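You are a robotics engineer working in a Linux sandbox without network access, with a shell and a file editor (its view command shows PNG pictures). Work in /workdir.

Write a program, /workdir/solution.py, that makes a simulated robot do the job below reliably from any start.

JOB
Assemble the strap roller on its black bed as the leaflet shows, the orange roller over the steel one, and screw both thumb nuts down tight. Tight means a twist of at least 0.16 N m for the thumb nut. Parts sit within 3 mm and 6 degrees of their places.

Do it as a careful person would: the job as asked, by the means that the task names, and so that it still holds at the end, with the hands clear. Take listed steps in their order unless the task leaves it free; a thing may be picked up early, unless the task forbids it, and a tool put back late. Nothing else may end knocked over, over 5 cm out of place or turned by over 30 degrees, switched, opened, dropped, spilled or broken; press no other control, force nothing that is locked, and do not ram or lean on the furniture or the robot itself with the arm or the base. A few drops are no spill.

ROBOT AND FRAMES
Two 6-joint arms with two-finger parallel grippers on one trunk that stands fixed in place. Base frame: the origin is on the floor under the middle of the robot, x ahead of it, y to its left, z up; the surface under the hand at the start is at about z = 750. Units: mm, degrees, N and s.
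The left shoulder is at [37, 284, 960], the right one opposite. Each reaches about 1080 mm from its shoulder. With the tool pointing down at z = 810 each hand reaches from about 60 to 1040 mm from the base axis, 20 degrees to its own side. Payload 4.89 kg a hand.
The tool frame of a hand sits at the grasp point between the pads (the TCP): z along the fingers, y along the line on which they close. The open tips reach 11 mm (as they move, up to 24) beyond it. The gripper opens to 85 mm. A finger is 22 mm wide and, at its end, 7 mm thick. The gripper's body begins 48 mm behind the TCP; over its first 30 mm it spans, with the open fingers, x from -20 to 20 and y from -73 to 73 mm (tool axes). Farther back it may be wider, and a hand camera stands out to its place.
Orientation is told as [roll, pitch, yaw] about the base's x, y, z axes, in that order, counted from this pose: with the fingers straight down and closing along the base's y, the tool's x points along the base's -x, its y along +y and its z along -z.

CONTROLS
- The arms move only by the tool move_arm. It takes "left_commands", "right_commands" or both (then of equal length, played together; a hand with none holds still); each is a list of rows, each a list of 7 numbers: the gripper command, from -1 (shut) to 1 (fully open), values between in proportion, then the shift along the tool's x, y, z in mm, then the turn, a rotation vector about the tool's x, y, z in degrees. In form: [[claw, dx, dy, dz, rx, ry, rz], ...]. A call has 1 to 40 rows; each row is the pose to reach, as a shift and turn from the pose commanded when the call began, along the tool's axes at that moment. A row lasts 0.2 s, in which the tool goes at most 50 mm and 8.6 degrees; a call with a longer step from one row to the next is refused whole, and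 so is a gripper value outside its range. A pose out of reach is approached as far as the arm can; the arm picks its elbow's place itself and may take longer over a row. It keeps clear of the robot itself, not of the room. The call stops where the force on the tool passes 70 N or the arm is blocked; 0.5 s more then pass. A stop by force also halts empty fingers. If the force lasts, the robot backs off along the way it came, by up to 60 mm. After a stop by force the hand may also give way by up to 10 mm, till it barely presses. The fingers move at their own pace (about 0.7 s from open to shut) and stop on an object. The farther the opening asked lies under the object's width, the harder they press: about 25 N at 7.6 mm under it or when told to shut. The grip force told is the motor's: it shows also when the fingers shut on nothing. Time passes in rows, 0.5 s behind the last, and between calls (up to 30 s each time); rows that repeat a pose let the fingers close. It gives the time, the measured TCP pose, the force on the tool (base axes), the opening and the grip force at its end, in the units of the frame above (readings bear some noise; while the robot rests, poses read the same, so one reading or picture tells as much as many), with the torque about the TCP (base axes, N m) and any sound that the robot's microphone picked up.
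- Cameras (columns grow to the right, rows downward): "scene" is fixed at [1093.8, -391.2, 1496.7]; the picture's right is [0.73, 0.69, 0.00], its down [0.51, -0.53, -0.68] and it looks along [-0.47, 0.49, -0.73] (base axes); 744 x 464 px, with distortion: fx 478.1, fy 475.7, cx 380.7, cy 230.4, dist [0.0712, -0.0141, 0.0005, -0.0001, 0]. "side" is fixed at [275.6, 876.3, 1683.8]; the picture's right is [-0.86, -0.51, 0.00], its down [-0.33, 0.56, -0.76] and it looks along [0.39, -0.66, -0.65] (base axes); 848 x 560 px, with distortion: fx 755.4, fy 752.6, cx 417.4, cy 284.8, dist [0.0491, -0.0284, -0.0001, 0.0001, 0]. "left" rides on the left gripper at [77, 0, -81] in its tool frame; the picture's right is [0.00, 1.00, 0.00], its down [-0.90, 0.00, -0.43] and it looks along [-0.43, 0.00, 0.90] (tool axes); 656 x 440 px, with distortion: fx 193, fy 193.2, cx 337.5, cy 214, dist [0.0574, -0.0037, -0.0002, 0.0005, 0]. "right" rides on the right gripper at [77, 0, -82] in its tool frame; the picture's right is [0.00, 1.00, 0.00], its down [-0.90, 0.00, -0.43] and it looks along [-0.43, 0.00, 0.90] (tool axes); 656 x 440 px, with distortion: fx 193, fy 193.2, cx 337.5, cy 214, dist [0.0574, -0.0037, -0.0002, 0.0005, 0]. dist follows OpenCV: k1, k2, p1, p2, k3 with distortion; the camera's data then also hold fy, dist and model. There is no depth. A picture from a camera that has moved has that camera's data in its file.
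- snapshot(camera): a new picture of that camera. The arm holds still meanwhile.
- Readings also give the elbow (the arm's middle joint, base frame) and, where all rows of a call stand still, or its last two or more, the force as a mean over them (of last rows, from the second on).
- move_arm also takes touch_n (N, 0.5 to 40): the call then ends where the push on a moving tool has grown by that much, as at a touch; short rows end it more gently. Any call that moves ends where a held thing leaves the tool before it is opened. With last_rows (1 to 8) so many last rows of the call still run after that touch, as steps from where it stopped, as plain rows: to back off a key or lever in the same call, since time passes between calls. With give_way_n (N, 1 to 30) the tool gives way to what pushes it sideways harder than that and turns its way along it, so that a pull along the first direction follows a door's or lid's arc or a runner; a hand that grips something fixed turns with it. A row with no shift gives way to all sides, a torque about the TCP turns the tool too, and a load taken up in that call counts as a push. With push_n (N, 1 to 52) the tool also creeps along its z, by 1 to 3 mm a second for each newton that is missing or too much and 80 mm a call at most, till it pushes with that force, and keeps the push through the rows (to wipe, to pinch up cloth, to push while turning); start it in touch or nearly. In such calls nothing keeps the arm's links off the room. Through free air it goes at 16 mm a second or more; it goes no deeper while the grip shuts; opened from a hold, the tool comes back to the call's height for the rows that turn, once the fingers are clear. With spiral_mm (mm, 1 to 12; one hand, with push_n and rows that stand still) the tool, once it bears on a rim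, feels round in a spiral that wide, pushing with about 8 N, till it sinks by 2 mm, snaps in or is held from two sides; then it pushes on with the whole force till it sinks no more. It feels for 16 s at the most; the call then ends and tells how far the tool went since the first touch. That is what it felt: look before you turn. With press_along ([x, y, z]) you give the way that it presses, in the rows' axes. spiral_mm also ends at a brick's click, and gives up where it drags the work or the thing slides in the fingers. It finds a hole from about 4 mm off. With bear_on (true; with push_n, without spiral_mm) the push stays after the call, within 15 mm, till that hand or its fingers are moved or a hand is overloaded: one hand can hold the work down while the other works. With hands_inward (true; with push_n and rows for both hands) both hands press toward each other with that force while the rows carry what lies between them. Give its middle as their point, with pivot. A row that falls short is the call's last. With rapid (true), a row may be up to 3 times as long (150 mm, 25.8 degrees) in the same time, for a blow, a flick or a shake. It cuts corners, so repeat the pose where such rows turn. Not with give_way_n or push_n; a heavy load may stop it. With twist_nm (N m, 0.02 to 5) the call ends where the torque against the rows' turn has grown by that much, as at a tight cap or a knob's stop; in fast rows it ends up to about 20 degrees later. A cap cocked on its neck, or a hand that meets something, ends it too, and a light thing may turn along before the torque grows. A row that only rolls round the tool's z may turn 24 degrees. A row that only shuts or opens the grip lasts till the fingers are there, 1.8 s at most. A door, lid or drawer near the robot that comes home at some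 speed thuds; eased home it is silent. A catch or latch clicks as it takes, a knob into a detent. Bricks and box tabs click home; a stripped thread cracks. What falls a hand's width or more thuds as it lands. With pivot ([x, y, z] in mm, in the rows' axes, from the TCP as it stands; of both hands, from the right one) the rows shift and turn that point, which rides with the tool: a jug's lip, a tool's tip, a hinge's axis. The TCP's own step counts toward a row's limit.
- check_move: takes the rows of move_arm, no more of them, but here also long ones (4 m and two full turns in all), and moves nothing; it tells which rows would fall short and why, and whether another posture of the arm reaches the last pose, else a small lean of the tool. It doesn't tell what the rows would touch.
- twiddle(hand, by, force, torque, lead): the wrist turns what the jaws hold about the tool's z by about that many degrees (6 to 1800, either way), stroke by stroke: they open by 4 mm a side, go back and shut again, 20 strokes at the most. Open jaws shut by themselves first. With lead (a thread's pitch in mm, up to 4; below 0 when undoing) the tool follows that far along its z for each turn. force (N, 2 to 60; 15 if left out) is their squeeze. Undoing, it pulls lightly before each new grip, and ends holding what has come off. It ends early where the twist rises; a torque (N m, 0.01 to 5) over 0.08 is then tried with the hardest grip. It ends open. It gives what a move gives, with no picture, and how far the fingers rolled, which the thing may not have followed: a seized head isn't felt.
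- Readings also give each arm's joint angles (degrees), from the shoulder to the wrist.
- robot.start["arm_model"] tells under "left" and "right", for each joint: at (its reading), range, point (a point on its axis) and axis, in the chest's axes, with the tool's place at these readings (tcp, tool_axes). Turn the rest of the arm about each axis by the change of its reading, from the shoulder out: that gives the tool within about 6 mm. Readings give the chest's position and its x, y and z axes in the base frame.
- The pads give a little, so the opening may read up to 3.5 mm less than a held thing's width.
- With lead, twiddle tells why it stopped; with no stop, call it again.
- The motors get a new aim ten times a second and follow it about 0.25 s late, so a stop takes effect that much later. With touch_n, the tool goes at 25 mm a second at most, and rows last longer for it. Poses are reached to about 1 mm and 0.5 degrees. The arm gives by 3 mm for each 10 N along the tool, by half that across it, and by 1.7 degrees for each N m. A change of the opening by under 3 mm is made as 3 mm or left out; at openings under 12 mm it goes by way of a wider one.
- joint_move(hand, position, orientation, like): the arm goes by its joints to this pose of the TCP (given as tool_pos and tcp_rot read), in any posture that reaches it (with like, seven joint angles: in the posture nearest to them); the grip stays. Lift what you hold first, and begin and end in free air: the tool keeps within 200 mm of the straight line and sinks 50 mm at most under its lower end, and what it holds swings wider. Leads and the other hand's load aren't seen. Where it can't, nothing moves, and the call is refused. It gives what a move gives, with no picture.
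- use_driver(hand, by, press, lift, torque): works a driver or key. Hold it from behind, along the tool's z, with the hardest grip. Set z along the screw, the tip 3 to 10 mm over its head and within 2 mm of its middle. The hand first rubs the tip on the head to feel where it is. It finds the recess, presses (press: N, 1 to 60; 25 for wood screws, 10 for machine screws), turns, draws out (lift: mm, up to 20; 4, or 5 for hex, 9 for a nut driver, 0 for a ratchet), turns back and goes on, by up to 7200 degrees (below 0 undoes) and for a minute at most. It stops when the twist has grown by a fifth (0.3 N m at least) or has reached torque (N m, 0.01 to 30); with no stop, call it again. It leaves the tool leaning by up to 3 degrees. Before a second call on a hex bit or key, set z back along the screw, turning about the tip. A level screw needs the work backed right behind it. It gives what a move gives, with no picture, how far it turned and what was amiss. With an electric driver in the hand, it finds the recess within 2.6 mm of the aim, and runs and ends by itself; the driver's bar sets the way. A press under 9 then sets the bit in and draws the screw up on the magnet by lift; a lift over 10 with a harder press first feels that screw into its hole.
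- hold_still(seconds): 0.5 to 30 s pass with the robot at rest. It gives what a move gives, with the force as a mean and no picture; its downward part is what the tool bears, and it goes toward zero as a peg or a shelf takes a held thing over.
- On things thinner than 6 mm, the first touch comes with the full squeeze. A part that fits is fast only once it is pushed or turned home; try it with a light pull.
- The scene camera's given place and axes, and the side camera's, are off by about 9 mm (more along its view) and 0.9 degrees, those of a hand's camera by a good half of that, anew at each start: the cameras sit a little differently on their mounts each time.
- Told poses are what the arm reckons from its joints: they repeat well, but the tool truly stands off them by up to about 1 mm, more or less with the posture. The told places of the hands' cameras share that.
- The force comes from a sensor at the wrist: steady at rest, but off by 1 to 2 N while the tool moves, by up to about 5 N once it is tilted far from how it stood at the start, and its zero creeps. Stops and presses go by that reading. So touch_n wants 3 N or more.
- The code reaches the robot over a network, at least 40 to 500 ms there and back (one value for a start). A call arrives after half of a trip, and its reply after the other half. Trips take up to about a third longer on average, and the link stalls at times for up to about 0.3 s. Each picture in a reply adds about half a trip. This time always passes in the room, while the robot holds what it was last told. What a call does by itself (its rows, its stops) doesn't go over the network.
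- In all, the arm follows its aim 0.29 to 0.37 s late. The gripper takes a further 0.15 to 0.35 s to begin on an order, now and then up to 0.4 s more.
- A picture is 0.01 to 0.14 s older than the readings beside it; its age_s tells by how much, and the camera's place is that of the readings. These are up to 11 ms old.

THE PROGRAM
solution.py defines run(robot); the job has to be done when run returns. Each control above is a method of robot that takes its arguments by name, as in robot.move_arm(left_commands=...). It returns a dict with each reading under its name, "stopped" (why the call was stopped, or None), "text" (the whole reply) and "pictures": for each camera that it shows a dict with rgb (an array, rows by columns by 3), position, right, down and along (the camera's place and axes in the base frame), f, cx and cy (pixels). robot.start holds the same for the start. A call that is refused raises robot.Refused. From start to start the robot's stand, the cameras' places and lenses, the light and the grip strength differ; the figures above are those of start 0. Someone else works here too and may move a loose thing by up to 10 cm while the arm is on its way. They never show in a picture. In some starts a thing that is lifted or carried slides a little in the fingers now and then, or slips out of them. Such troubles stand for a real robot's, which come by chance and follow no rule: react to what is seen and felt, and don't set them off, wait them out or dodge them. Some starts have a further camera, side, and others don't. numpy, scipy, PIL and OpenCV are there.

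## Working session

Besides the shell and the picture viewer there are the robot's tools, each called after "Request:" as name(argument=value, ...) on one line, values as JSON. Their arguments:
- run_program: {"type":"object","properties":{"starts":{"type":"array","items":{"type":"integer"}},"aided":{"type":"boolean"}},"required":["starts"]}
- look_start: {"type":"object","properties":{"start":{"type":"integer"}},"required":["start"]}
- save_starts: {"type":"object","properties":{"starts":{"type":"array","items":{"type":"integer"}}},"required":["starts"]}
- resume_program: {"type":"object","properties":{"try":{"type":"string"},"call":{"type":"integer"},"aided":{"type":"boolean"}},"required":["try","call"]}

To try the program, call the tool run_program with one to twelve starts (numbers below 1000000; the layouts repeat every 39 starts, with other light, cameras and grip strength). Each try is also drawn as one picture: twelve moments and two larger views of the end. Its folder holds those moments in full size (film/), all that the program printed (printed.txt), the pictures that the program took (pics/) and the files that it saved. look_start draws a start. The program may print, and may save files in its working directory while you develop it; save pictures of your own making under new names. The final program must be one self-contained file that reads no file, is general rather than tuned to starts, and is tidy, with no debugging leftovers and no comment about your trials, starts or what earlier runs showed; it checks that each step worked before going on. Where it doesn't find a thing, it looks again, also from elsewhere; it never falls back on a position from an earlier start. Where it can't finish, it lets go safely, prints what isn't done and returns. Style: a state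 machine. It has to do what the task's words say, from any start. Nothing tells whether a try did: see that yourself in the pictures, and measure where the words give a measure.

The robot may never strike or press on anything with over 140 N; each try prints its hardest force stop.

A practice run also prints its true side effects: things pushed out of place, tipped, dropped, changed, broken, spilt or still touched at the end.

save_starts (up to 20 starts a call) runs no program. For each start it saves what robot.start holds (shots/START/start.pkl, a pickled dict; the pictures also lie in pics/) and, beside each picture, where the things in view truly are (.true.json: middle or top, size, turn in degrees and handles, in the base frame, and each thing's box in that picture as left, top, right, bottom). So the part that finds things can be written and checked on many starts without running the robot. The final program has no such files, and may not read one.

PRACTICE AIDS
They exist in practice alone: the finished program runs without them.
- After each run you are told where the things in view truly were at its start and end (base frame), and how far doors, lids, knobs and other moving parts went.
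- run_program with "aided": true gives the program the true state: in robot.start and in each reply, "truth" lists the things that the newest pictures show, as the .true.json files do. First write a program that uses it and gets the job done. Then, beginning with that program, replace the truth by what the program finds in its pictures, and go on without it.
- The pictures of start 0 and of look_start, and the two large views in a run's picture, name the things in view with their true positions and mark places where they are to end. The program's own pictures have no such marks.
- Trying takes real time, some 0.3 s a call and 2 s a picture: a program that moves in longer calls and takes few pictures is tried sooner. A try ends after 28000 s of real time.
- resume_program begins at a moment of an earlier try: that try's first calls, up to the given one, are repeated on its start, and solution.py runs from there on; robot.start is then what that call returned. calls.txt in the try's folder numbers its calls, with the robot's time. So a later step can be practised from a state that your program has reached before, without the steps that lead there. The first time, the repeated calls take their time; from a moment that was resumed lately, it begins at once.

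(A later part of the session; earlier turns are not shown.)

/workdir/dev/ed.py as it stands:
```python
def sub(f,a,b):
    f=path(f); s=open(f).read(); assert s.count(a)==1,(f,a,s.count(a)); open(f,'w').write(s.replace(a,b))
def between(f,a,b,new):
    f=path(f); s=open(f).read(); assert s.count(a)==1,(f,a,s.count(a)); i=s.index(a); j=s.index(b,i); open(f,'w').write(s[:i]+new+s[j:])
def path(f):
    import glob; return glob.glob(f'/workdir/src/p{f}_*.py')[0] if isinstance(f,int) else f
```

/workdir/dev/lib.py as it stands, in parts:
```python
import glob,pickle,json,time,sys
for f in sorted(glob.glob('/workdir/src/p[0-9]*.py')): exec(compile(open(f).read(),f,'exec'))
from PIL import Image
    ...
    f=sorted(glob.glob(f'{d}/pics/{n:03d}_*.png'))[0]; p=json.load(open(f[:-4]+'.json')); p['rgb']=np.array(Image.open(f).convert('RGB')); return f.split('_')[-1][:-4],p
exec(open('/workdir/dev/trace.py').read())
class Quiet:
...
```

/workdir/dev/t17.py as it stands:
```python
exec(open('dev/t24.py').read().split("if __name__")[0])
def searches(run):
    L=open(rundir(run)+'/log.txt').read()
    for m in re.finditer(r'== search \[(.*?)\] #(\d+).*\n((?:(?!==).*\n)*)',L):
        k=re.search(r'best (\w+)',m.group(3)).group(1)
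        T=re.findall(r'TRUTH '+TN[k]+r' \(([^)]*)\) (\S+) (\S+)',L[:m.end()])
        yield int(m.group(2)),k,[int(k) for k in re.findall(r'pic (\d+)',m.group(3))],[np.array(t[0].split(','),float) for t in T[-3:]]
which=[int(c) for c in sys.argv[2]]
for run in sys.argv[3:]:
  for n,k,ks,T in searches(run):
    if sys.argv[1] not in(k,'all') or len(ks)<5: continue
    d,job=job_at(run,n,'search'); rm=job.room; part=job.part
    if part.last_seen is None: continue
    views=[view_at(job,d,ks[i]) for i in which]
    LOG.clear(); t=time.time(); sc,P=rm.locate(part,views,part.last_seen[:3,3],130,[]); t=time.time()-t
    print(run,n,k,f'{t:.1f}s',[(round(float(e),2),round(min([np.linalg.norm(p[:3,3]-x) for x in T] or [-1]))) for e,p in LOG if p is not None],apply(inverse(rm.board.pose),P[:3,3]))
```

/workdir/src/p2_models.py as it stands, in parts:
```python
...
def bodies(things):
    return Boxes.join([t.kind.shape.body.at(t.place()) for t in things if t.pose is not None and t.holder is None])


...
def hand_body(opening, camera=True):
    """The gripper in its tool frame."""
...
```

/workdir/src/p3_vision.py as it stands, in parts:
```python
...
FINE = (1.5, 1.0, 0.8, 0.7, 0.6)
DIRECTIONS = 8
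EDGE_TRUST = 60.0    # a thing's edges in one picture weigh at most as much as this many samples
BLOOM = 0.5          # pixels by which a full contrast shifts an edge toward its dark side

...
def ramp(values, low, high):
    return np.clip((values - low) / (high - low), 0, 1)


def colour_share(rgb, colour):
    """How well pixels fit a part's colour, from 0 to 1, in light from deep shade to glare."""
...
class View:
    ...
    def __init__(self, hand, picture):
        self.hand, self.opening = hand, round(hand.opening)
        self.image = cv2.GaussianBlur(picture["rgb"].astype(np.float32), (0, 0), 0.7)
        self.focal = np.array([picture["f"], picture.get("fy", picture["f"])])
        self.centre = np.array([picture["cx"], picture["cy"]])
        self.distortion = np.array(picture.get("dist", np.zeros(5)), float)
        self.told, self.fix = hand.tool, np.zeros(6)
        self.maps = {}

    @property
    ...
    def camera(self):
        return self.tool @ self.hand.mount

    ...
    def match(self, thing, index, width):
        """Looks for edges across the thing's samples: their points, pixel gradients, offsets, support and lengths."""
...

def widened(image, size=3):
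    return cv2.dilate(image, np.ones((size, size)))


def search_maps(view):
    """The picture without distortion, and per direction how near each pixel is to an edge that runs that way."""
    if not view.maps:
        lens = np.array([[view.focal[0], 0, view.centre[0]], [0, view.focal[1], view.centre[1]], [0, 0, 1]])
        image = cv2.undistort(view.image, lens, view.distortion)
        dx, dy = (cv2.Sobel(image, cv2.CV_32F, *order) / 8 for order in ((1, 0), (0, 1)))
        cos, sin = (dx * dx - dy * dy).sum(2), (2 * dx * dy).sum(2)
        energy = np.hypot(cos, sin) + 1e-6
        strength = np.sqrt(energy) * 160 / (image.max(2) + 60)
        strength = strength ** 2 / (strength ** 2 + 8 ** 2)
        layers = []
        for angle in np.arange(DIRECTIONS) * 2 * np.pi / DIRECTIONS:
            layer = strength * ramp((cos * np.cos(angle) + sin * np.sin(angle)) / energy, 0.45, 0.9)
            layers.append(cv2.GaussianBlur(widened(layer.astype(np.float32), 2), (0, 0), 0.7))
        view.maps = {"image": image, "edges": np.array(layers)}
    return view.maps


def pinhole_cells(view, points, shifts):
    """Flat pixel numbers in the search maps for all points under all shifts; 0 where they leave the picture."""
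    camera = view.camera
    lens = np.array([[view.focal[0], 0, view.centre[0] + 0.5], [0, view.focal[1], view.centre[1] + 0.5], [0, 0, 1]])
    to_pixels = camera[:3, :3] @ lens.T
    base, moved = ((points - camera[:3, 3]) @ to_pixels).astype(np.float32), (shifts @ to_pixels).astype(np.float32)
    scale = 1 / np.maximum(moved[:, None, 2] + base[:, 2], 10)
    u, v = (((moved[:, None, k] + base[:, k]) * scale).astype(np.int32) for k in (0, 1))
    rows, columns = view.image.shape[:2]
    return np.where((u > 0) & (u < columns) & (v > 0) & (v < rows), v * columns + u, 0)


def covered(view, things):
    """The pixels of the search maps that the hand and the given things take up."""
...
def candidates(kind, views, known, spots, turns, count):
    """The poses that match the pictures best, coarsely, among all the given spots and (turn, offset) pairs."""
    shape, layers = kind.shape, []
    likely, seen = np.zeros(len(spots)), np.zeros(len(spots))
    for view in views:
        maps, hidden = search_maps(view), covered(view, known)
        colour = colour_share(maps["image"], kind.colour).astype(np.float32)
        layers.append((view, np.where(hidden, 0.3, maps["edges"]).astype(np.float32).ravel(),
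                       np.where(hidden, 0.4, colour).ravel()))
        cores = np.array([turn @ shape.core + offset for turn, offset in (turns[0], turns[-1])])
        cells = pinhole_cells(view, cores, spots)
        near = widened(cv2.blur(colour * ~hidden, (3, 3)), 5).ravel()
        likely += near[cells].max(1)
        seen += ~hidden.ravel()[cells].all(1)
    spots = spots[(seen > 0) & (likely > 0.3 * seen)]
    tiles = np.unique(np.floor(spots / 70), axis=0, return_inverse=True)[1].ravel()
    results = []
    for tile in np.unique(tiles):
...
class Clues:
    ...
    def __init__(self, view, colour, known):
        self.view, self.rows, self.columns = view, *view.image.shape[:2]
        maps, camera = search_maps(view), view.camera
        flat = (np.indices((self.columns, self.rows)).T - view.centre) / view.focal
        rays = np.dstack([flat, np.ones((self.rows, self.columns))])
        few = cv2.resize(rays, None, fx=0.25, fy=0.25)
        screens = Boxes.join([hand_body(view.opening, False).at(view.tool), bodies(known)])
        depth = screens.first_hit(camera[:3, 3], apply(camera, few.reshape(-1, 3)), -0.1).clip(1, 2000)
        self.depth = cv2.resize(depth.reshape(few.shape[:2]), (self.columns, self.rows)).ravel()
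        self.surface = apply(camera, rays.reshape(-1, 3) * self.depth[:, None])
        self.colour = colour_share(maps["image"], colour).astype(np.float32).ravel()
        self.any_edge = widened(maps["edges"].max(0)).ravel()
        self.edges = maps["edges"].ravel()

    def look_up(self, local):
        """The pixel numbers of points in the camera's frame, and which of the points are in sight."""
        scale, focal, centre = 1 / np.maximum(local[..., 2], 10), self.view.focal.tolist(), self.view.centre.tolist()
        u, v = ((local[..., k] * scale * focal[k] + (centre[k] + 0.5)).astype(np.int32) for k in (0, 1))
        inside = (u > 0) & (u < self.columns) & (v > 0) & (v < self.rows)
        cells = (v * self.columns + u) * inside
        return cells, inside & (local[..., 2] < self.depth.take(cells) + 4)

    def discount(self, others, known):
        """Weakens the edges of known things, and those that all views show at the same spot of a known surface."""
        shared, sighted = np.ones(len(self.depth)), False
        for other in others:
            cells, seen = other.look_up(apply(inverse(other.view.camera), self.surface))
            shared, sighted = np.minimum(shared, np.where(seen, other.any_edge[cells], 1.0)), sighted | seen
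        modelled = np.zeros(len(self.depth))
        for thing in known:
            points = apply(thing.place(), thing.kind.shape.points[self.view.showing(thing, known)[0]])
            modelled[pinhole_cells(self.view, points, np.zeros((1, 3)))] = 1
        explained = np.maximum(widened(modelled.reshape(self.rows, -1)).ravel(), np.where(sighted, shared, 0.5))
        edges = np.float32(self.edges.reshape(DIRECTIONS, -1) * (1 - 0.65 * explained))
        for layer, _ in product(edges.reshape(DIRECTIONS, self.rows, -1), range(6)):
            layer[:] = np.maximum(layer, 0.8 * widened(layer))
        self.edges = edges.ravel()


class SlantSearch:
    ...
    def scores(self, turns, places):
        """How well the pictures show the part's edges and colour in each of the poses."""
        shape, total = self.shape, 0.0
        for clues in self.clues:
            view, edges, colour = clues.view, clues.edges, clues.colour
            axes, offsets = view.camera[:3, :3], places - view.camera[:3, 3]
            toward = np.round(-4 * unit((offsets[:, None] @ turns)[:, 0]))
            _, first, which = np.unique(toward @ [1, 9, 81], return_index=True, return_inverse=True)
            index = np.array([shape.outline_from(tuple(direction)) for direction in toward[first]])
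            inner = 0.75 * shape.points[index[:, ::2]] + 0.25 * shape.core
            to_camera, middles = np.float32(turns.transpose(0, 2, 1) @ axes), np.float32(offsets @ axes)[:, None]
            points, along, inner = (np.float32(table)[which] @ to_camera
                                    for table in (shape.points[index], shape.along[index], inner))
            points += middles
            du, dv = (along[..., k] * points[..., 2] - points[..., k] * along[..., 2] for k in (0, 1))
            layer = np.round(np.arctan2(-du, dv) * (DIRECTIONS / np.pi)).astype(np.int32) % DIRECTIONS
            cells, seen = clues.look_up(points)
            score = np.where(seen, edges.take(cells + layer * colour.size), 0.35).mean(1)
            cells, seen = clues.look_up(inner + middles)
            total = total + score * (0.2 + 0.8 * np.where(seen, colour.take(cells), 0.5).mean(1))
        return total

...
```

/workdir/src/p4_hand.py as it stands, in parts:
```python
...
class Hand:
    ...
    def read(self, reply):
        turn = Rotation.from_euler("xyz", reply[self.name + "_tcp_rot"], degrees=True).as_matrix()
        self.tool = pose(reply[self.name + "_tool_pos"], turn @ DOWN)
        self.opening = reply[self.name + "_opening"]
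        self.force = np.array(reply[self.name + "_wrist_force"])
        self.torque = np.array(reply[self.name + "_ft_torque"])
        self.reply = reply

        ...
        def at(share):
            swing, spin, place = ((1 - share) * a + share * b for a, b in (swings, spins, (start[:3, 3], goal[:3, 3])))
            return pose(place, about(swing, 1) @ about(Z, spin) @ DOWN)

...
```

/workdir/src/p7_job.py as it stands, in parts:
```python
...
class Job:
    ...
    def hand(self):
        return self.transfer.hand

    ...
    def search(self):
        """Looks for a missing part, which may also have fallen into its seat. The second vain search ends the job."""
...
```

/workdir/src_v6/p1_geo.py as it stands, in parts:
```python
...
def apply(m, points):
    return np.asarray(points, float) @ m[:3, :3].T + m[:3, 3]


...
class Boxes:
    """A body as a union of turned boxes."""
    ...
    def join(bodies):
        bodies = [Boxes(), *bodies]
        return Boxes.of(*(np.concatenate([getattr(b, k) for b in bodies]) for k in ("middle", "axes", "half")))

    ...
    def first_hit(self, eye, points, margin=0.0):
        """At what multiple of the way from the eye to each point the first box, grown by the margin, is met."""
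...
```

```bash
cd /workdir && cat > dev/sum.py <<'EOF'
import sys,glob,re,os
for d in sorted(sum((glob.glob(f'/workdir/runs/{int(r):03d}_start*') for r in sys.argv[1:]),[]),key=lambda d:(d.split('_')[0],int(d.split('start')[1]))):
    if not os.path.exists(d+'/log.txt'): continue
    L=open(d+'/log.txt').read().split('\n')
    ev=[]; prev=''
    for l in L:
        m=re.match(r'== (\w+) \[(.*?)\] #(\d+)',l)
        if m:
            if m[1] in('replan','set_down','drag','search','feel'): ev.append(f"{m[1]}:{m[2].replace('pressure ','').replace('thumb ','').replace('left ','L').replace('right ','R').replace(' roller','')}#{m[3]}")
        if l.startswith('  TROUBLE'): ev.append('!!'+l[19:-2])
        if 'Traceback' in l or 'Not done' in l: ev.append('XXXX '+l)
    F=[max(abs(float(x)) for x in m[1].split(',')) for l in L for m in [re.search(r'F=\[([^]]*)\]',l)] if m]
    tw=[re.search(r'rolled: ([-\d.]+)',l)[1]+('' if 'torque asked' in l else '?') for l in L if 'fingers rolled' in l]
    print(os.path.basename(d),'Fmax',max(F),'tw',tw,[l for l in L if l][-1],'\n    ',' '.join(ev))
EOF
python3 dev/sum.py 22 24
```

```text
022_start28 Fmax 5.5 tw ['436.0', '616.0', '0.0'] Done. 
     feel:Lcheek#61 !!the part has left the fingers search:Rcheek#78 feel:Rcheek#112 search:Lpad#178 !!the part has left the fingers search:Rpad#197 search:Rpad#232 search:Lnut#292 feel:Lnut#317
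022_start29 Fmax 9.0 tw ['449.0', '501.0', '0.0'] Done. 
     search:Rpad#158 feel:bridge bar#182 search:Lnut#204
022_start30 Fmax 1.5 tw []       best steel of 10 ev=0.57 [ 866.83 -180.64  791.97   -0.04   -0.     -0.45]  
     
022_start31 Fmax 6.0 tw ['449.0', '423.0', '9.0'] Done. 
     feel:Rcheek#80 search:Lpad#146 search:Rpad#173 search:Lnut#216
022_start32 Fmax 1.2 tw []       best steel of 10 ev=0.59 [ 866.58 -130.06  793.4    -0.13   -0.04  179.42]  
     
022_start33 Fmax 14.3 tw ['433.0', '501.0', '0.0'] Done. 
     feel:Rcheek#81 search:Lpad#144 search:Rpad#171 search:Lnut#214 feel:Lnut#238 search:Lnut#327
022_start34 Fmax 7.6 tw ['450.0', '449.0', '14.0'] Done. 
     feel:steel#103 search:Lpad#147 search:Lnut#208
022_start35 Fmax 1.8 tw []     #53 t=129.8 move l n=2  p=[805.1, 248.1, 849.3] r=[-0.2, 7.5, -90.2] F=[0.3, 0.0, 0.3] T=[0.01, 0.04, 0.0] o=42.0  
     
022_start36 Fmax 7.0 tw ['411.0', '424.0', '9.0'] Done. 
     feel:Lcheek#61 search:Lpad#145 search:Lnut#206 !!the fingers did not close on the part search:Rnut#270
022_start37 Fmax 5.5 tw ['445.0', '437.0', '5.0'] Done. 
     search:steel#105 replan:steel#125 search:Lnut#225 search:strap guide#346
022_start38 Fmax 4.7 tw ['449.0', '449.0', '9.0'] Done. 
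     search:Lnut#192
022_start39 Fmax 1.0 tw []     #46 pic 14 right [761.6, -208.9, 919.7] [-0.4, 0.1, 0.0] 
     
024_start48 Fmax 1.0 tw []       best pad of 10 ev=0.64 [822.9  -21.91 787.9    0.03   0.06  -0.14]  
     
024_start49 Fmax 4.7 tw ['361.0', '448.0', '20.0'] Done. 
     search:Lpad#140
024_start50 Fmax 6.7 tw ['448.0', '440.0', '14.0'] Done. 
     search:Lpad#140 search:Lnut#200 search:Rnut#272 search:strap guide#347 replan:strap guide#366
024_start51 Fmax 6.7 tw ['369.0', '369.0', '20.0'] Done. 
     feel:Rcheek#79 search:Lpad#143 search:Lnut#202 !!the fingers did not close on the part search:Lnut#220 !!the fingers met something on their way in search:Lnut#256
024_start52 Fmax 5.1 tw ['458.0', '473.0', '9.0'] Done. 
     search:Rpad#162 search:Lnut#205
024_start53 Fmax 5.2 tw ['438.0', '439.0', '0.0'] Done. 
     search:Lpad#141 !!the fingers did not close on the part search:Lnut#194 search:Lnut#218
024_start54 Fmax 5.3 tw ['446.0', '549.0', '20.0'] Done. 
     feel:Lcheek#61 search:Lnut#194 replan:strap guide#319
024_start55 Fmax 1.6 tw []     #46 pic 14 right [759.3, -210.1, 914.5] [0.0, 0.4, 0.1] 
     
024_start56 Fmax 4.8 tw ['448.0', '502.0', '9.0'] Done. 
     feel:Lcheek#61 search:Lnut#186 search:Lnut#198 search:Lnut#223 search:Rnut#296
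024_start57 Fmax 1.6 tw []       best pad of 10 ev=0.63 [722.89 204.88 788.09  -0.02   0.08  -4.58]  
     
024_start58 Fmax 13.2 tw ['447.0', '449.0', '0.0'] Done. 
     feel:Lcheek#61 search:Lnut#193 search:Rnut#265 replan:strap guide#343
024_start59 Fmax 5.9 tw ['441.0', '449.0', '1.0'] Done. 
     search:Lpad#142 search:Lnut#203
```

```bash
cd /workdir && for d in runs/022_start{30,32,35,39} runs/024_start{48,55,57}; do echo "### $d"; ls -la --time-style=full-iso $d | awk '{print $5,$7,$9}' | tr '\n' ';'; echo; tail -3 $d/log.txt | cut -c1-160; tail -2 $d/calls.txt 2>/dev/null; tail -5 $d/printed.txt 2>/dev/null; done; echo; for d in runs/024_start*; do echo $d $(stat -c '%w %y' $d/solution.py | cut -c12-19) $(stat -c '%y' $d/log.txt | cut -c12-19) $(ls -tr $d/pics | head -1) $(stat -c '%y' $d/pics/$(ls -tr $d/pics | head -1) | cut -c12-19); done; free -m; cat /sys/fs/cgroup/memory.max /sys/fs/cgroup/memory.peak /sys/fs/cgroup/memory.events 2>/dev/null; dmesg 2>/dev/null | tail
```

```text
### runs/022_start30
  ;4096 15:30:20.910615429 .;4096 17:07:10.706860476 ..;4096 15:32:06.338619875 .link;4899 15:32:33.862621036 log.txt;4096 15:32:06.332316929 pics;0 15:30:12.006897387 printed.txt;14702 15:32:06.359142548 shots.pkl;108668 15:30:11.516828207 solution.py;1938 15:30:12.683162921 states.pkl;
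      best nut of 6 ev=0.66 [ 866.85 -335.85  781.99   -0.03    0.     17.93] 
      best guide of 10 ev=0.68 [ 779.91 -325.6   796.83   -0.07   -0.02   90.11] 
      best steel of 10 ev=0.57 [ 866.83 -180.64  791.97   -0.04   -0.     -0.45] 
### runs/022_start32
  ;4096 15:30:19.522615370 .;4096 17:07:10.706860476 ..;4096 15:32:11.254620083 .link;4926 15:32:40.790621329 log.txt;4096 15:32:11.247963135 pics;0 15:30:10.580813987 printed.txt;14702 15:32:11.295337569 shots.pkl;108668 15:30:10.053977770 solution.py;1938 15:30:11.162289093 states.pkl;
      best nut of 10 ev=0.66 [ 866.41 -285.01  783.57    0.01    0.09   18.29] 
      best guide of 10 ev=0.69 [ 779.41 -274.54  798.4    -0.09    0.08   89.78] 
      best steel of 10 ev=0.59 [ 866.58 -130.06  793.4    -0.13   -0.04  179.42] 
### runs/022_start35
  ;4096 15:29:41.858613781 .;4096 17:07:10.706860476 ..;4096 15:42:35.561311098 .link;7080 15:32:47.514621612 log.txt;4096 15:32:34.765011456 pics;0 15:29:32.986613407 printed.txt;15751 15:32:34.795228097 shots.pkl;108668 15:29:32.329325108 solution.py;18759 15:32:36.143614292 states.pkl;
== grasp [left cheek] #51 t=123.5
    #52 t=127.3 move l n=14 {'touch_n': 5.0} p=[805.2, 248.1, 849.1] r=[-0.1, 7.2, -90.2] F=[-0.1, 0.3, -0.2] T=[-0.04, -0.03, -0.01] o=58.5 
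    #53 t=129.8 move l n=2  p=[805.1, 248.1, 849.3] r=[-0.2, 7.5, -90.2] F=[0.3, 0.0, 0.3] T=[0.01, 0.04, 0.0] o=42.0 
### runs/022_start39
  ;4096 15:30:57.334616965 .;4096 17:07:10.706860476 ..;4096 15:32:43.182621429 .link;4200 15:32:43.210621431 log.txt;4096 15:32:43.170479938 pics;0 15:30:50.045966035 printed.txt;14702 15:32:43.215269700 shots.pkl;108668 15:30:49.435657588 solution.py;1938 15:30:50.755980443 states.pkl;
    #43 pic 13 right [761.1, -83.7, 919.6] [-0.3, -0.2, 0.5]
    #44 t=84.4 move r n=5  p=[761.7, -209.2, 919.6] r=[0.2, -0.1, 0.0] F=[-0.2, 0.0, 0.2] T=[0.0, -0.04, 0.0] o=85.3 
    #46 pic 14 right [761.6, -208.9, 919.7] [-0.4, 0.1, 0.0]
### runs/024_start48
  ;4096 17:06:43.954859348 .;4096 17:07:10.706860476 ..;4096 17:08:05.862862803 .link;4591 17:08:43.734864400 log.txt;4096 17:08:05.839115136 pics;0 17:06:38.022133575 printed.txt;14702 17:08:05.943321781 shots.pkl;109739 17:06:37.524678729 solution.py;1938 17:06:38.694322186 states.pkl;
      best rubber of 10 ev=0.66 [ 857.3  -129.98  792.32   -0.08    0.    179.2 ] 
      best pad of 10 ev=0.65 [822.78 255.03 787.9    0.02   0.05  -2.15] 
      best pad of 10 ev=0.64 [822.9  -21.91 787.9    0.03   0.06  -0.14] 
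### runs/024_start55
  ;4096 17:07:13.726860603 .;4096 17:07:10.706860476 ..;4096 17:08:34.122863994 .link;4214 17:08:34.174863997 log.txt;4096 17:08:34.120648385 pics;0 17:07:05.293317921 printed.txt;14702 17:08:34.187423733 shots.pkl;109739 17:07:04.743247947 solution.py;1938 17:07:06.055708206 states.pkl;
    #43 pic 13 right [759.3, -85.1, 914.3] [0.2, -0.2, 0.1]
    #44 t=82.2 move r n=5  p=[759.3, -210.2, 914.5] r=[0.1, 0.1, 0.2] F=[0.2, 0.3, 0.0] T=[-0.06, 0.03, -0.02] o=85.2 
    #46 pic 14 right [759.3, -210.1, 914.5] [0.0, 0.4, 0.1]
### runs/024_start57
  ;4096 17:06:42.350859280 .;4096 17:07:10.706860476 ..;4096 17:08:05.514862788 .link;4491 17:08:44.862864447 log.txt;4096 17:08:05.495453550 pics;0 17:06:35.670858998 printed.txt;14702 17:08:05.586862791 shots.pkl;109739 17:06:35.148091339 solution.py;1938 17:06:36.612720447 states.pkl;
      best cheek of 10 ev=0.71 [804.9  204.97 811.62  -0.02   0.08   0.79] 
      best rubber of 10 ev=0.68 [ 757.53 -179.92  792.47   -0.12    0.06  179.53] 
      best pad of 10 ev=0.63 [722.89 204.88 788.09  -0.02   0.08  -4.58] 

runs/024_start48 17:06:37 17:08:43 060_right.png 00:00:00
runs/024_start49 17:06:33 17:50:16 363_right.png 00:00:00
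runs/024_start50 17:05:57 17:54:12 428_right.png 00:00:00
runs/024_start51 17:07:10 17:55:39 449_right.png 00:00:00
runs/024_start52 17:05:57 17:51:33 387_right.png 00:00:00
runs/024_start53 17:07:05 17:51:39 405_right.png 00:00:00
runs/024_start54 17:06:35 17:50:25 379_right.png 00:00:00
runs/024_start55 17:07:04 17:08:34 059_right.png 00:00:00
runs/024_start56 17:05:56 17:53:38 434_right.png 00:00:00
runs/024_start57 17:06:35 17:08:44 060_right.png 00:00:00
runs/024_start58 17:07:08 17:54:20 406_right.png 00:00:00
runs/024_start59 17:05:56 17:52:17 392_right.png 00:00:00
               total        used        free      shared  buff/cache   available
Mem:            3984         376        3603          13         232        3607
Swap:              0           0           0
```

```bash
cd /workdir && for a in 23_40:447 23_44:147 23_46:84 23_46:448 22_28:216; do python3 dev/t40.py plan $a; done
```

```text
base 88 88
23_40:447: 8.7s rss 118 peak 134
   ['  PLAN left thumb nut left w29.0 cost 44.0 lean 59 30 seat=False target [810.11 245.2  788.12  80.93 -46.68 -46.81] 8.7s']
base 88 88
23_44:147: 5.3s rss 98 peak 109
   ['  PLAN steel roller right w30.0 cost 5.2 lean 18 12 seat=True target [872.01   4.84 824.6  -18.76   0.03 178.9 ] 5.3s']
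base 88 88
23_46:84: 8.1s rss 97 peak 109
   ['  PLAN steel roller left w30.0 cost 4.6 lean 18 3 seat=True target [771.47 104.74 825.03   0.02   0.03  -0.1 ] 8.1s']
base 88 88
23_46:448: 10.0s rss 129 peak 179
   ['  PLAN strap guide right w52.0 cost 20.5 lean 50 30 seat=False target [ 710.08 -246.89  797.62   -0.11   -0.05  180.  ] 10.0s']
base 88 88
22_28:216: 7.2s rss 117 peak 141
   ['  PLAN right pressure pad left w11.0 cost 22.8 lean 45 45 seat=False target [ 759.58  245.41  787.48    0.08    0.11 -119.99] 7.2s']
```

```bash
cd /workdir && cp -r src src_v7 && grep -n "maps" src/*.py dev/lib.py dev/trace.py && cat > /tmp/e3.py <<'EOF'
import sys; sys.path.insert(0,'/workdir/dev')
from ed import *
sub(3,'''        self.told, self.fix = hand.tool, np.zeros(6)
        self.maps = {}
''','''        self.told, self.fix = hand.tool, np.zeros(6)
''')
between(3,'''def search_maps(view):''','''def pinhole_cells''','''@lru_cache(maxsize=6)
def search_maps(view):
    """The picture without distortion, and per direction how near each pixel is to an edge that runs that way."""
    lens = np.array([[view.focal[0], 0, view.centre[0]], [0, view.focal[1], view.centre[1]], [0, 0, 1]])
    image = cv2.undistort(view.image, lens, view.distortion)
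    dx, dy = (cv2.Sobel(image, cv2.CV_32F, *order) / 8 for order in ((1, 0), (0, 1)))
    cos, sin = (dx * dx - dy * dy).sum(2), (2 * dx * dy).sum(2)
    energy = np.hypot(cos, sin) + 1e-6
    strength = np.sqrt(energy) * 160 / (image.max(2) + 60)
    strength = strength ** 2 / (strength ** 2 + 8 ** 2)
    layers = []
    for angle in np.arange(DIRECTIONS) * 2 * np.pi / DIRECTIONS:
        layer = strength * ramp((cos * np.cos(angle) + sin * np.sin(angle)) / energy, 0.45, 0.9)
        layers.append(as_bytes(FULL_EDGE * cv2.GaussianBlur(widened(np.float32(layer), 2), (0, 0), 0.7)))
    return as_bytes(image), np.array(layers)


''')
sub(3,'''def widened(image, size=3):
    return cv2.dilate(image, np.ones((size, size)))
''','''def widened(image, size=3):
    return cv2.dilate(image, np.ones((size, size)))


def as_bytes(image):
    return np.uint8(image + 0.5)
''')
sub(3,'''DIRECTIONS = 8
''','''DIRECTIONS = 8
FULL_EDGE = 255.0    # in the search maps, which are bytes to save memory
''')
sub(3,'''        maps, hidden = search_maps(view), covered(view, known)
        colour = colour_share(maps["image"], kind.colour).astype(np.float32)
        layers.append((view, np.where(hidden, 0.3, maps["edges"]).astype(np.float32).ravel(),
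                       np.where(hidden, 0.4, colour).ravel()))
''','''        (image, edges), hidden = search_maps(view), covered(view, known)
        colour = colour_share(np.float32(image), kind.colour)
        layers.append((view, np.where(hidden, as_bytes(0.3 * FULL_EDGE), edges).ravel(),
                       np.where(hidden, 0.4, colour).ravel()))
''')
between(3,'''        maps, camera = search_maps(view), view.camera
''','''    def look_up''','''        (image, self.edges), camera = search_maps(view), view.camera
        flat = (np.indices((self.columns, self.rows)).T - view.centre) / view.focal
        rays = np.float32(np.dstack([flat, np.ones((self.rows, self.columns))]))
        few = apply(camera, cv2.resize(rays, None, fx=0.25, fy=0.25))
        screens = Boxes.join([hand_body(view.opening, False).at(view.tool), bodies(known)])
        depth = np.float32([screens.first_hit(camera[:3, 3], row, -0.1).clip(1, 2000) for row in few])
        self.depth = cv2.resize(depth, (self.columns, self.rows)).ravel()
        self.surface = np.float32(apply(camera, rays.reshape(-1, 3) * self.depth[:, None]))
        self.colour = colour_share(np.float32(image), colour).ravel()
        self.any_edge = widened(self.edges.max(0)).ravel()

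''')
sub(3,'''            shared, sighted = np.minimum(shared, np.where(seen, other.any_edge[cells], 1.0)), sighted | seen
''','''            shared, sighted = np.minimum(shared, np.where(seen, other.any_edge[cells] / FULL_EDGE, 1)), sighted | seen
''')
sub(3,'''        edges = np.float32(self.edges.reshape(DIRECTIONS, -1) * (1 - 0.65 * explained))
        for layer, _ in product(edges.reshape(DIRECTIONS, self.rows, -1), range(6)):
            layer[:] = np.maximum(layer, 0.8 * widened(layer))
        self.edges = edges.ravel()
''','''        edges = self.edges * np.float32(1 - 0.65 * explained).reshape(self.rows, -1)
        for layer, _ in product(edges, range(6)):
            layer[:] = np.maximum(layer, 0.8 * widened(layer))
        self.edges = as_bytes(edges).ravel()
''')
sub(3,'''np.where(seen, edges.take(cells + layer * colour.size), 0.35).mean(1)''','''np.where(seen, edges.take(cells + layer * colour.size), 0.35 * FULL_EDGE).mean(1)''')
EOF
python3 /tmp/e3.py; python3 dev/t40.py survey 24_49; python3 dev/t40.py locate 22_28 197
```

```text
src/p3_vision.py:51:        self.maps = {}
src/p3_vision.py:201:def search_maps(view):
src/p3_vision.py:203:    if not view.maps:
src/p3_vision.py:215:        view.maps = {"image": image, "edges": np.array(layers)}
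src/p3_vision.py:216:    return view.maps
src/p3_vision.py:220:    """Flat pixel numbers in the search maps for all points under all shifts; 0 where they leave the picture."""
src/p3_vision.py:232:    """The pixels of the search maps that the hand and the given things take up."""
src/p3_vision.py:249:        maps, hidden = search_maps(view), covered(view, known)
src/p3_vision.py:250:        colour = colour_share(maps["image"], kind.colour).astype(np.float32)
src/p3_vision.py:251:        layers.append((view, np.where(hidden, 0.3, maps["edges"]).astype(np.float32).ravel(),
src/p3_vision.py:301:        maps, camera = search_maps(view), view.camera
src/p3_vision.py:309:        self.colour = colour_share(maps["image"], colour).astype(np.float32).ravel()
src/p3_vision.py:310:        self.any_edge = widened(maps["edges"].max(0)).ravel()
src/p3_vision.py:311:        self.edges = maps["edges"].ravel()
base 88 88
find_bed: 0.6s rss 124 peak 128
calibrate: 1.7s rss 156 peak 172
find_parts: 15.6s rss 197 peak 205
CAL 15.6s bed [759.33  54.63 774.02  -0.02   0.11  -0.03] board [759.52  54.52 773.32   0.     0.05  -0.05] [array([-1.51, -5.29, -5.26, -0.23,  0.5 ,  0.56]), array([ 3.89,  5.57,  3.91, -0.23, -0.13,  0.43])]
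      cheek [804.29 -77.48 810.97  -0.05   0.02 -90.04]
      cheek [804.57 204.62 810.91  -0.06   0.01  -0.33]
      steel [ 816.76 -180.68  792.2     0.      0.05   -0.26]
      rubber [ 756.36 -180.3   792.24   -0.22    0.05   -0.3 ]
      pad [722.22 -72.39 787.97  -0.11  -0.02 179.87]
      pad [722.57 204.71 787.74  -0.01   0.05  -1.6 ]
      bridge [ 704.27 -190.38  787.62    0.04    0.     -0.04]
      nut [ 816.39 -275.89  782.2     0.      0.04   12.34]
      nut [ 816.32 -336.02  782.15    0.      0.05   17.65]
      guide [ 729.16 -325.56  797.23   -0.07    0.04   90.11]

      best cheek of 10 ev=0.73 [804.18 -77.18 811.27  -0.     0.04 -90.05] 
      best cheek of 10 ev=0.69 [804.3  204.69 810.87   0.01   0.05   0.97] 
      best rubber of 10 ev=0.67 [ 756.32 -179.97  792.37   -0.06    0.05   -0.09] 
      best pad of 10 ev=0.62 [722.18 -71.96 788.06  -0.08  -0.01 179.56] 
      best pad of 10 ev=0.61 [722.37 204.68 787.55   0.     0.05  -4.34] 
      best nut of 10 ev=0.71 [ 816.58 -275.51  782.21   -0.01    0.04   10.22] 
      best nut of 10 ev=0.70 [ 816.46 -335.52  782.13   -0.01    0.05   18.24] 
      best guide of 10 ev=0.71 [ 729.34 -325.08  797.02   -0.06    0.02   90.23] 
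      best steel of 10 ev=0.65 [ 816.47 -180.23  792.21    0.01    0.05   -0.1 ] 
      best bridge of 10 ev=0.74 [ 704.48 -190.18  787.7     0.03    0.01   -0.17] 

base 88 88
wide: 4.7s rss 193 peak 194
      best pad of 10 ev=0.53 [771.86  -5.18 780.8   -0.07  90.1   -0.01] 
      best pad of 0 none
      best pad of 10 ev=0.55 [772.26  -5.31 781.37  -0.88  85.69  -1.36] 

close: 7.5s rss 192 peak 223
      best pad of 10 ev=0.57 [ 771.99   -5.6   780.75 -127.03    0.7   126.81] 
      best pad of 0 none
      best pad of 3 ev=0.59 [771.93  -5.49 781.21   1.6  -90.11  -1.66] 
```

```bash
cd /workdir && sed -i "s#glob.glob('/workdir/src/p\[0-9\]\*.py')#glob.glob('/workdir/'+__import__('os').environ.get('SRC','src')+'/p[0-9]*.py')#" dev/lib.py && head -2 dev/lib.py && R="23_40 23_42 23_43 23_44 23_45 23_46 23_47"; export OMP_NUM_THREADS=1 OPENBLAS_NUM_THREADS=1; (SRC=src_v7 python3 dev/t17.py all 012 $R > /tmp/old.txt 2>&1 &) ; python3 dev/t17.py all 012 $R > /tmp/new.txt 2>&1; sleep 25; paste -d'\n' /tmp/old.txt /tmp/new.txt | cut -c1-150
```

```text
import glob,pickle,json,time,sys
for f in sorted(glob.glob('/workdir/'+__import__('os').environ.get('SRC','src')+'/p[0-9]*.py')): exec(compile(open(f).read(),f,'exec'))
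23_40 59 cheek 7.5s [(0.74, 1), (0.74, 1)] [11.87 14.4  62.55]
23_40 59 cheek 7.5s [(0.74, 1), (0.74, 1)] [11.87 14.4  62.55]
23_40 133 steel 8.0s [(0.42, 8), (0.59, 0)] [  44.73 -127.3    22.51]
23_40 133 steel 7.9s [(0.42, 8), (0.58, 1)] [  44.47 -127.33   22.7 ]
23_40 181 rubber 4.2s [(0.31, 13), (0.73, 1)] [  -2.72 -181.41   31.84]
23_40 181 rubber 4.2s [(0.31, 13), (0.72, 1)] [  -2.74 -181.39   31.83]
23_40 230 pad 4.1s [(0.65, -1), (0.66, -1)] [-37.47 149.87  14.11]
23_40 230 pad 3.9s [(0.65, -1), (0.66, -1)] [-37.47 149.87  14.11]
23_40 278 pad 4.2s [(0.69, 1), (0.7, 1)] [ -8.86 -78.54  39.13]
23_40 278 pad 4.1s [(0.69, 1), (0.69, 1)] [ -8.86 -78.54  39.13]
23_40 352 bridge 11.5s [(0.43, 31), (0.76, 0)] [ -37.92 -121.82   22.51]
23_40 352 bridge 10.9s [(0.43, 31), (0.76, 0)] [ -37.92 -121.81   22.5 ]
23_40 429 nut 4.4s [(0.2, 48), (0.67, 5)] [-25.33 -52.06  28.4 ]
23_40 429 nut 4.2s [(0.2, 48), (0.66, 5)] [-25.3  -51.83  28.41]
23_40 564 nut 4.5s [(0.69, 1), (0.7, 1)] [ -50.26 -148.05    8.64]
23_40 564 nut 4.1s [(0.69, 1), (0.68, 1)] [ -50.26 -148.05    8.64]
23_40 652 guide 3.8s [(0.32, 17)] [-31.56   0.28  66.47]
23_40 652 guide 3.5s [(0.33, 12)] [-29.01  -1.7   61.53]
23_42 107 steel 8.2s [(0.21, 69), (0.5, 8)] [14.28  2.15 59.66]
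23_42 107 steel 7.3s [(0.21, 69), (0.49, 8)] [14.39 -1.09 59.34]
23_42 154 pad 4.7s [(0.47, 1), (0.48, 1)] [-36.01 150.14  13.95]
23_42 154 pad 4.5s [(0.47, 1), (0.46, 0)] [-36.01 150.14  13.95]
23_42 244 nut 4.8s [(0.71, -1), (0.71, -1)] [  57.43 -330.35    8.45]
23_42 244 nut 4.5s [(0.71, -1), (0.71, -1)] [  57.43 -330.35    8.45]
23_42 344 nut 4.7s [(0.75, 0), (0.74, 0)] [  36.29 -331.78    8.61]
23_42 344 nut 4.5s [(0.75, 0), (0.75, 0)] [  36.29 -331.78    8.61]
23_42 374 nut 4.6s [(0.61, 0), (0.61, 0)] [  -0.59 -222.9     8.53]
23_42 374 nut 4.3s [(0.61, 0), (0.62, 1)] [  -0.59 -222.9     8.53]
23_42 467 guide 4.7s [(0.24, 17), (0.63, 0)] [-178.34  -43.78  -10.36]
23_42 467 guide 4.8s [(0.24, 17), (0.63, 1)] [-178.35  -43.76  -10.25]
23_43 59 cheek 7.2s [(0.71, 1), (0.72, 1)] [ 25.65 172.77  21.07]
23_43 59 cheek 7.2s [(0.71, 1), (0.72, 1)] [ 25.65 172.77  21.07]
23_43 163 steel 7.6s [(0.47, 1), (0.57, 1)] [  44.03 -140.78   20.93]
23_43 163 steel 7.4s [(0.47, 1), (0.57, 1)] [  43.95 -140.7    21.13]
23_43 216 rubber 4.7s [(0.65, 2), (0.69, 1)] [  -1.75 -141.64   18.56]
23_43 216 rubber 4.2s [(0.65, 2), (0.68, 1)] [  -1.75 -141.64   18.56]
23_43 266 pad 4.6s [(0.75, 0), (0.69, 1)] [-112.94  141.93  -18.75]
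23_43 266 pad 4.4s [(0.75, 0), (0.74, 0)] [-112.94  141.93  -18.75]
23_43 347 pad 4.6s [(0.66, 98), (0.59, 1)] [  -2.16 -193.62    6.88]
23_43 347 pad 4.4s [(0.66, 98), (0.58, 2)] [  -2.16 -193.62    6.88]
23_43 443 bridge 11.1s [(0.78, 1), (0.78, 1)] [ -59.19 -117.13    5.65]
23_43 443 bridge 10.7s [(0.78, 1), (0.78, 1)] [ -59.19 -117.13    5.65]
23_43 498 nut 4.1s [(0.67, 1), (0.68, 2)] [ -50.16 -135.35    8.88]
23_43 498 nut 3.9s [(0.67, 1), (0.67, 2)] [ -50.16 -135.35    8.88]
23_43 575 nut 4.4s [(0.74, 276), (0.75, 277)] [  56.77 -389.9     8.95]
23_43 575 nut 4.0s [(0.74, 276), (0.75, 276)] [  56.77 -389.9     8.95]
23_43 668 guide 4.8s [(0.72, 1), (0.72, 1)] [ -30.27 -321.64   23.77]
23_43 668 guide 4.9s [(0.72, 1), (0.72, 1)] [ -30.27 -321.64   23.77]
23_44 58 cheek 10.0s [(0.71, 0), (0.71, 1)] [ 45.61 148.89  37.73]
23_44 58 cheek 9.5s [(0.71, 0), (0.71, 1)] [ 45.61 148.89  37.73]
23_44 110 cheek 7.5s [(0.75, 1), (0.75, 1)] [  44.99 -126.53   37.33]
23_44 110 cheek 7.5s [(0.75, 1), (0.75, 1)] [  44.99 -126.53   37.33]
23_44 163 steel 7.2s [(0.28, 69), (0.59, 1)] [12.34 -0.35 50.82]
23_44 163 steel 6.8s [(0.28, 69), (0.59, 1)] [12.33 -0.37 50.86]
23_44 194 rubber 4.5s [(0.67, -1), (0.68, -1)] [  -3.14 -235.04   19.15]
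23_44 194 rubber 4.4s [(0.67, -1), (0.68, -1)] [  -3.14 -235.04   19.15]
23_44 243 pad 4.0s [(0.58, 1), (0.62, 1)] [-31.54 131.33  14.12]
23_44 243 pad 4.0s [(0.58, 1), (0.62, 1)] [-31.54 131.33  14.12]
23_44 325 bridge 11.6s [(0.36, 34), (0.75, 0)] [ -34.57 -155.02   21.23]
23_44 325 bridge 10.9s [(0.36, 34), (0.75, 0)] [ -34.57 -155.02   21.23]
23_44 373 nut 4.9s [(0.65, 1), (0.67, 5)] [  46.68 -322.92    8.64]
23_44 373 nut 4.5s [(0.65, 1), (0.66, 5)] [  46.68 -322.92    8.64]
23_44 554 guide 4.9s [(0.67, 1), (0.68, 1)] [ -33.21 -380.51   23.7 ]
23_44 554 guide 4.8s [(0.67, 1), (0.67, 1)] [ -33.21 -380.51   23.7 ]
23_45 179 pad 4.4s [(0.67, 0), (0.67, 1)] [-26.36 -99.4    5.58]
23_45 179 pad 4.4s [(0.67, 0), (0.67, 1)] [-26.36 -99.4    5.58]
23_45 263 bridge 12.2s [(0.27, 69), (0.71, 1)] [ -24.89 -137.83   28.37]
23_45 263 bridge 11.9s [(0.27, 69), (0.71, 1)] [ -24.88 -137.84   28.31]
23_45 312 nut 5.2s [(0.76, 1), (0.76, 1)] [  57.08 -330.53    8.85]
23_45 312 nut 4.2s [(0.76, 1), (0.75, 1)] [  57.08 -330.53    8.85]
23_45 415 nut 4.7s [(0.73, 1), (0.73, 1)] [  53.83 -354.42    8.8 ]
23_45 415 nut 4.5s [(0.73, 1), (0.73, 1)] [  53.83 -354.42    8.8 ]
23_45 508 guide 5.8s [(0.7, 1), (0.72, 0)] [ -33.88 -234.15   23.97]
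23_45 508 guide 5.2s [(0.7, 1), (0.71, 0)] [ -33.88 -234.15   23.97]
23_46 156 pad 4.9s [(0.38, 145), (0.59, 1)] [ 12.47 -45.52 103.23]
23_46 156 pad 4.4s [(0.38, 145), (0.6, 1)] [ 12.37 -45.94 103.1 ]
23_46 214 bridge 11.7s [(0.69, 1), (0.7, 1)] [ -53.91 -245.39   13.5 ]
23_46 214 bridge 11.3s [(0.69, 1), (0.7, 1)] [ -53.91 -245.39   13.5 ]
23_46 338 nut 4.6s [(0.67, 1), (0.66, 1)] [  46.73 -161.67    8.48]
23_46 338 nut 4.3s [(0.66, 1), (0.67, 1)] [  46.73 -161.68    8.46]
23_46 430 guide 5.1s [(0.46, 4), (0.68, 0)] [ -41.15 -260.29   16.77]
23_46 430 guide 5.0s [(0.46, 4), (0.68, 0)] [ -41.28 -260.28   17.07]
23_47 59 cheek 10.2s [(0.68, 0), (0.66, 1)] [ 44.73 128.64  37.61]
23_47 59 cheek 9.9s [(0.68, 0), (0.66, 1)] [ 44.73 128.64  37.61]
23_47 142 steel 8.6s [(0.27, 69), (0.62, 2)] [13.07 -0.43 50.21]
23_47 142 steel 7.5s [(0.27, 69), (0.64, 2)] [12.93 -0.38 50.31]
23_47 173 rubber 5.6s [(0.69, -1), (0.7, -1)] [  -2.79 -235.02   19.17]
23_47 173 rubber 5.0s [(0.69, -1), (0.69, -1)] [  -2.79 -235.02   19.17]
23_47 222 pad 4.9s [(0.21, 153), (0.58, 1)] [ -0.51  39.55 113.76]
23_47 222 pad 4.5s [(0.21, 153), (0.57, 1)] [ -0.51  39.51 113.85]
23_47 301 pad 5.1s [(0.59, 1), (0.58, 1)] [ -37.5  -126.96   13.92]
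23_47 301 pad 4.9s [(0.59, 1), (0.59, 1)] [ -37.5  -126.96   13.92]
23_47 348 bridge 13.2s [(0.73, 0), (0.74, 0)] [ -51.93 -238.77   13.78]
23_47 348 bridge 12.2s [(0.73, 0), (0.74, 0)] [ -51.93 -238.77   13.78]
23_47 424 nut 5.0s [(0.66, 0), (0.64, 1)] [ -33.07 -102.13    8.54]
23_47 424 nut 4.6s [(0.66, 0), (0.64, 1)] [ -33.07 -102.13    8.54]
23_47 500 nut 5.0s [(0.71, 302), (0.72, 302)] [  57.17 -390.63    8.65]
23_47 500 nut 4.9s [(0.71, 302), (0.72, 302)] [  57.17 -390.63    8.65]
23_47 591 guide 5.8s [(0.71, 1), (0.71, 1)] [ -37.11 -149.27   23.73]
23_47 591 guide 5.7s [(0.71, 1), (0.71, 1)] [ -37.11 -149.27   23.73]
```

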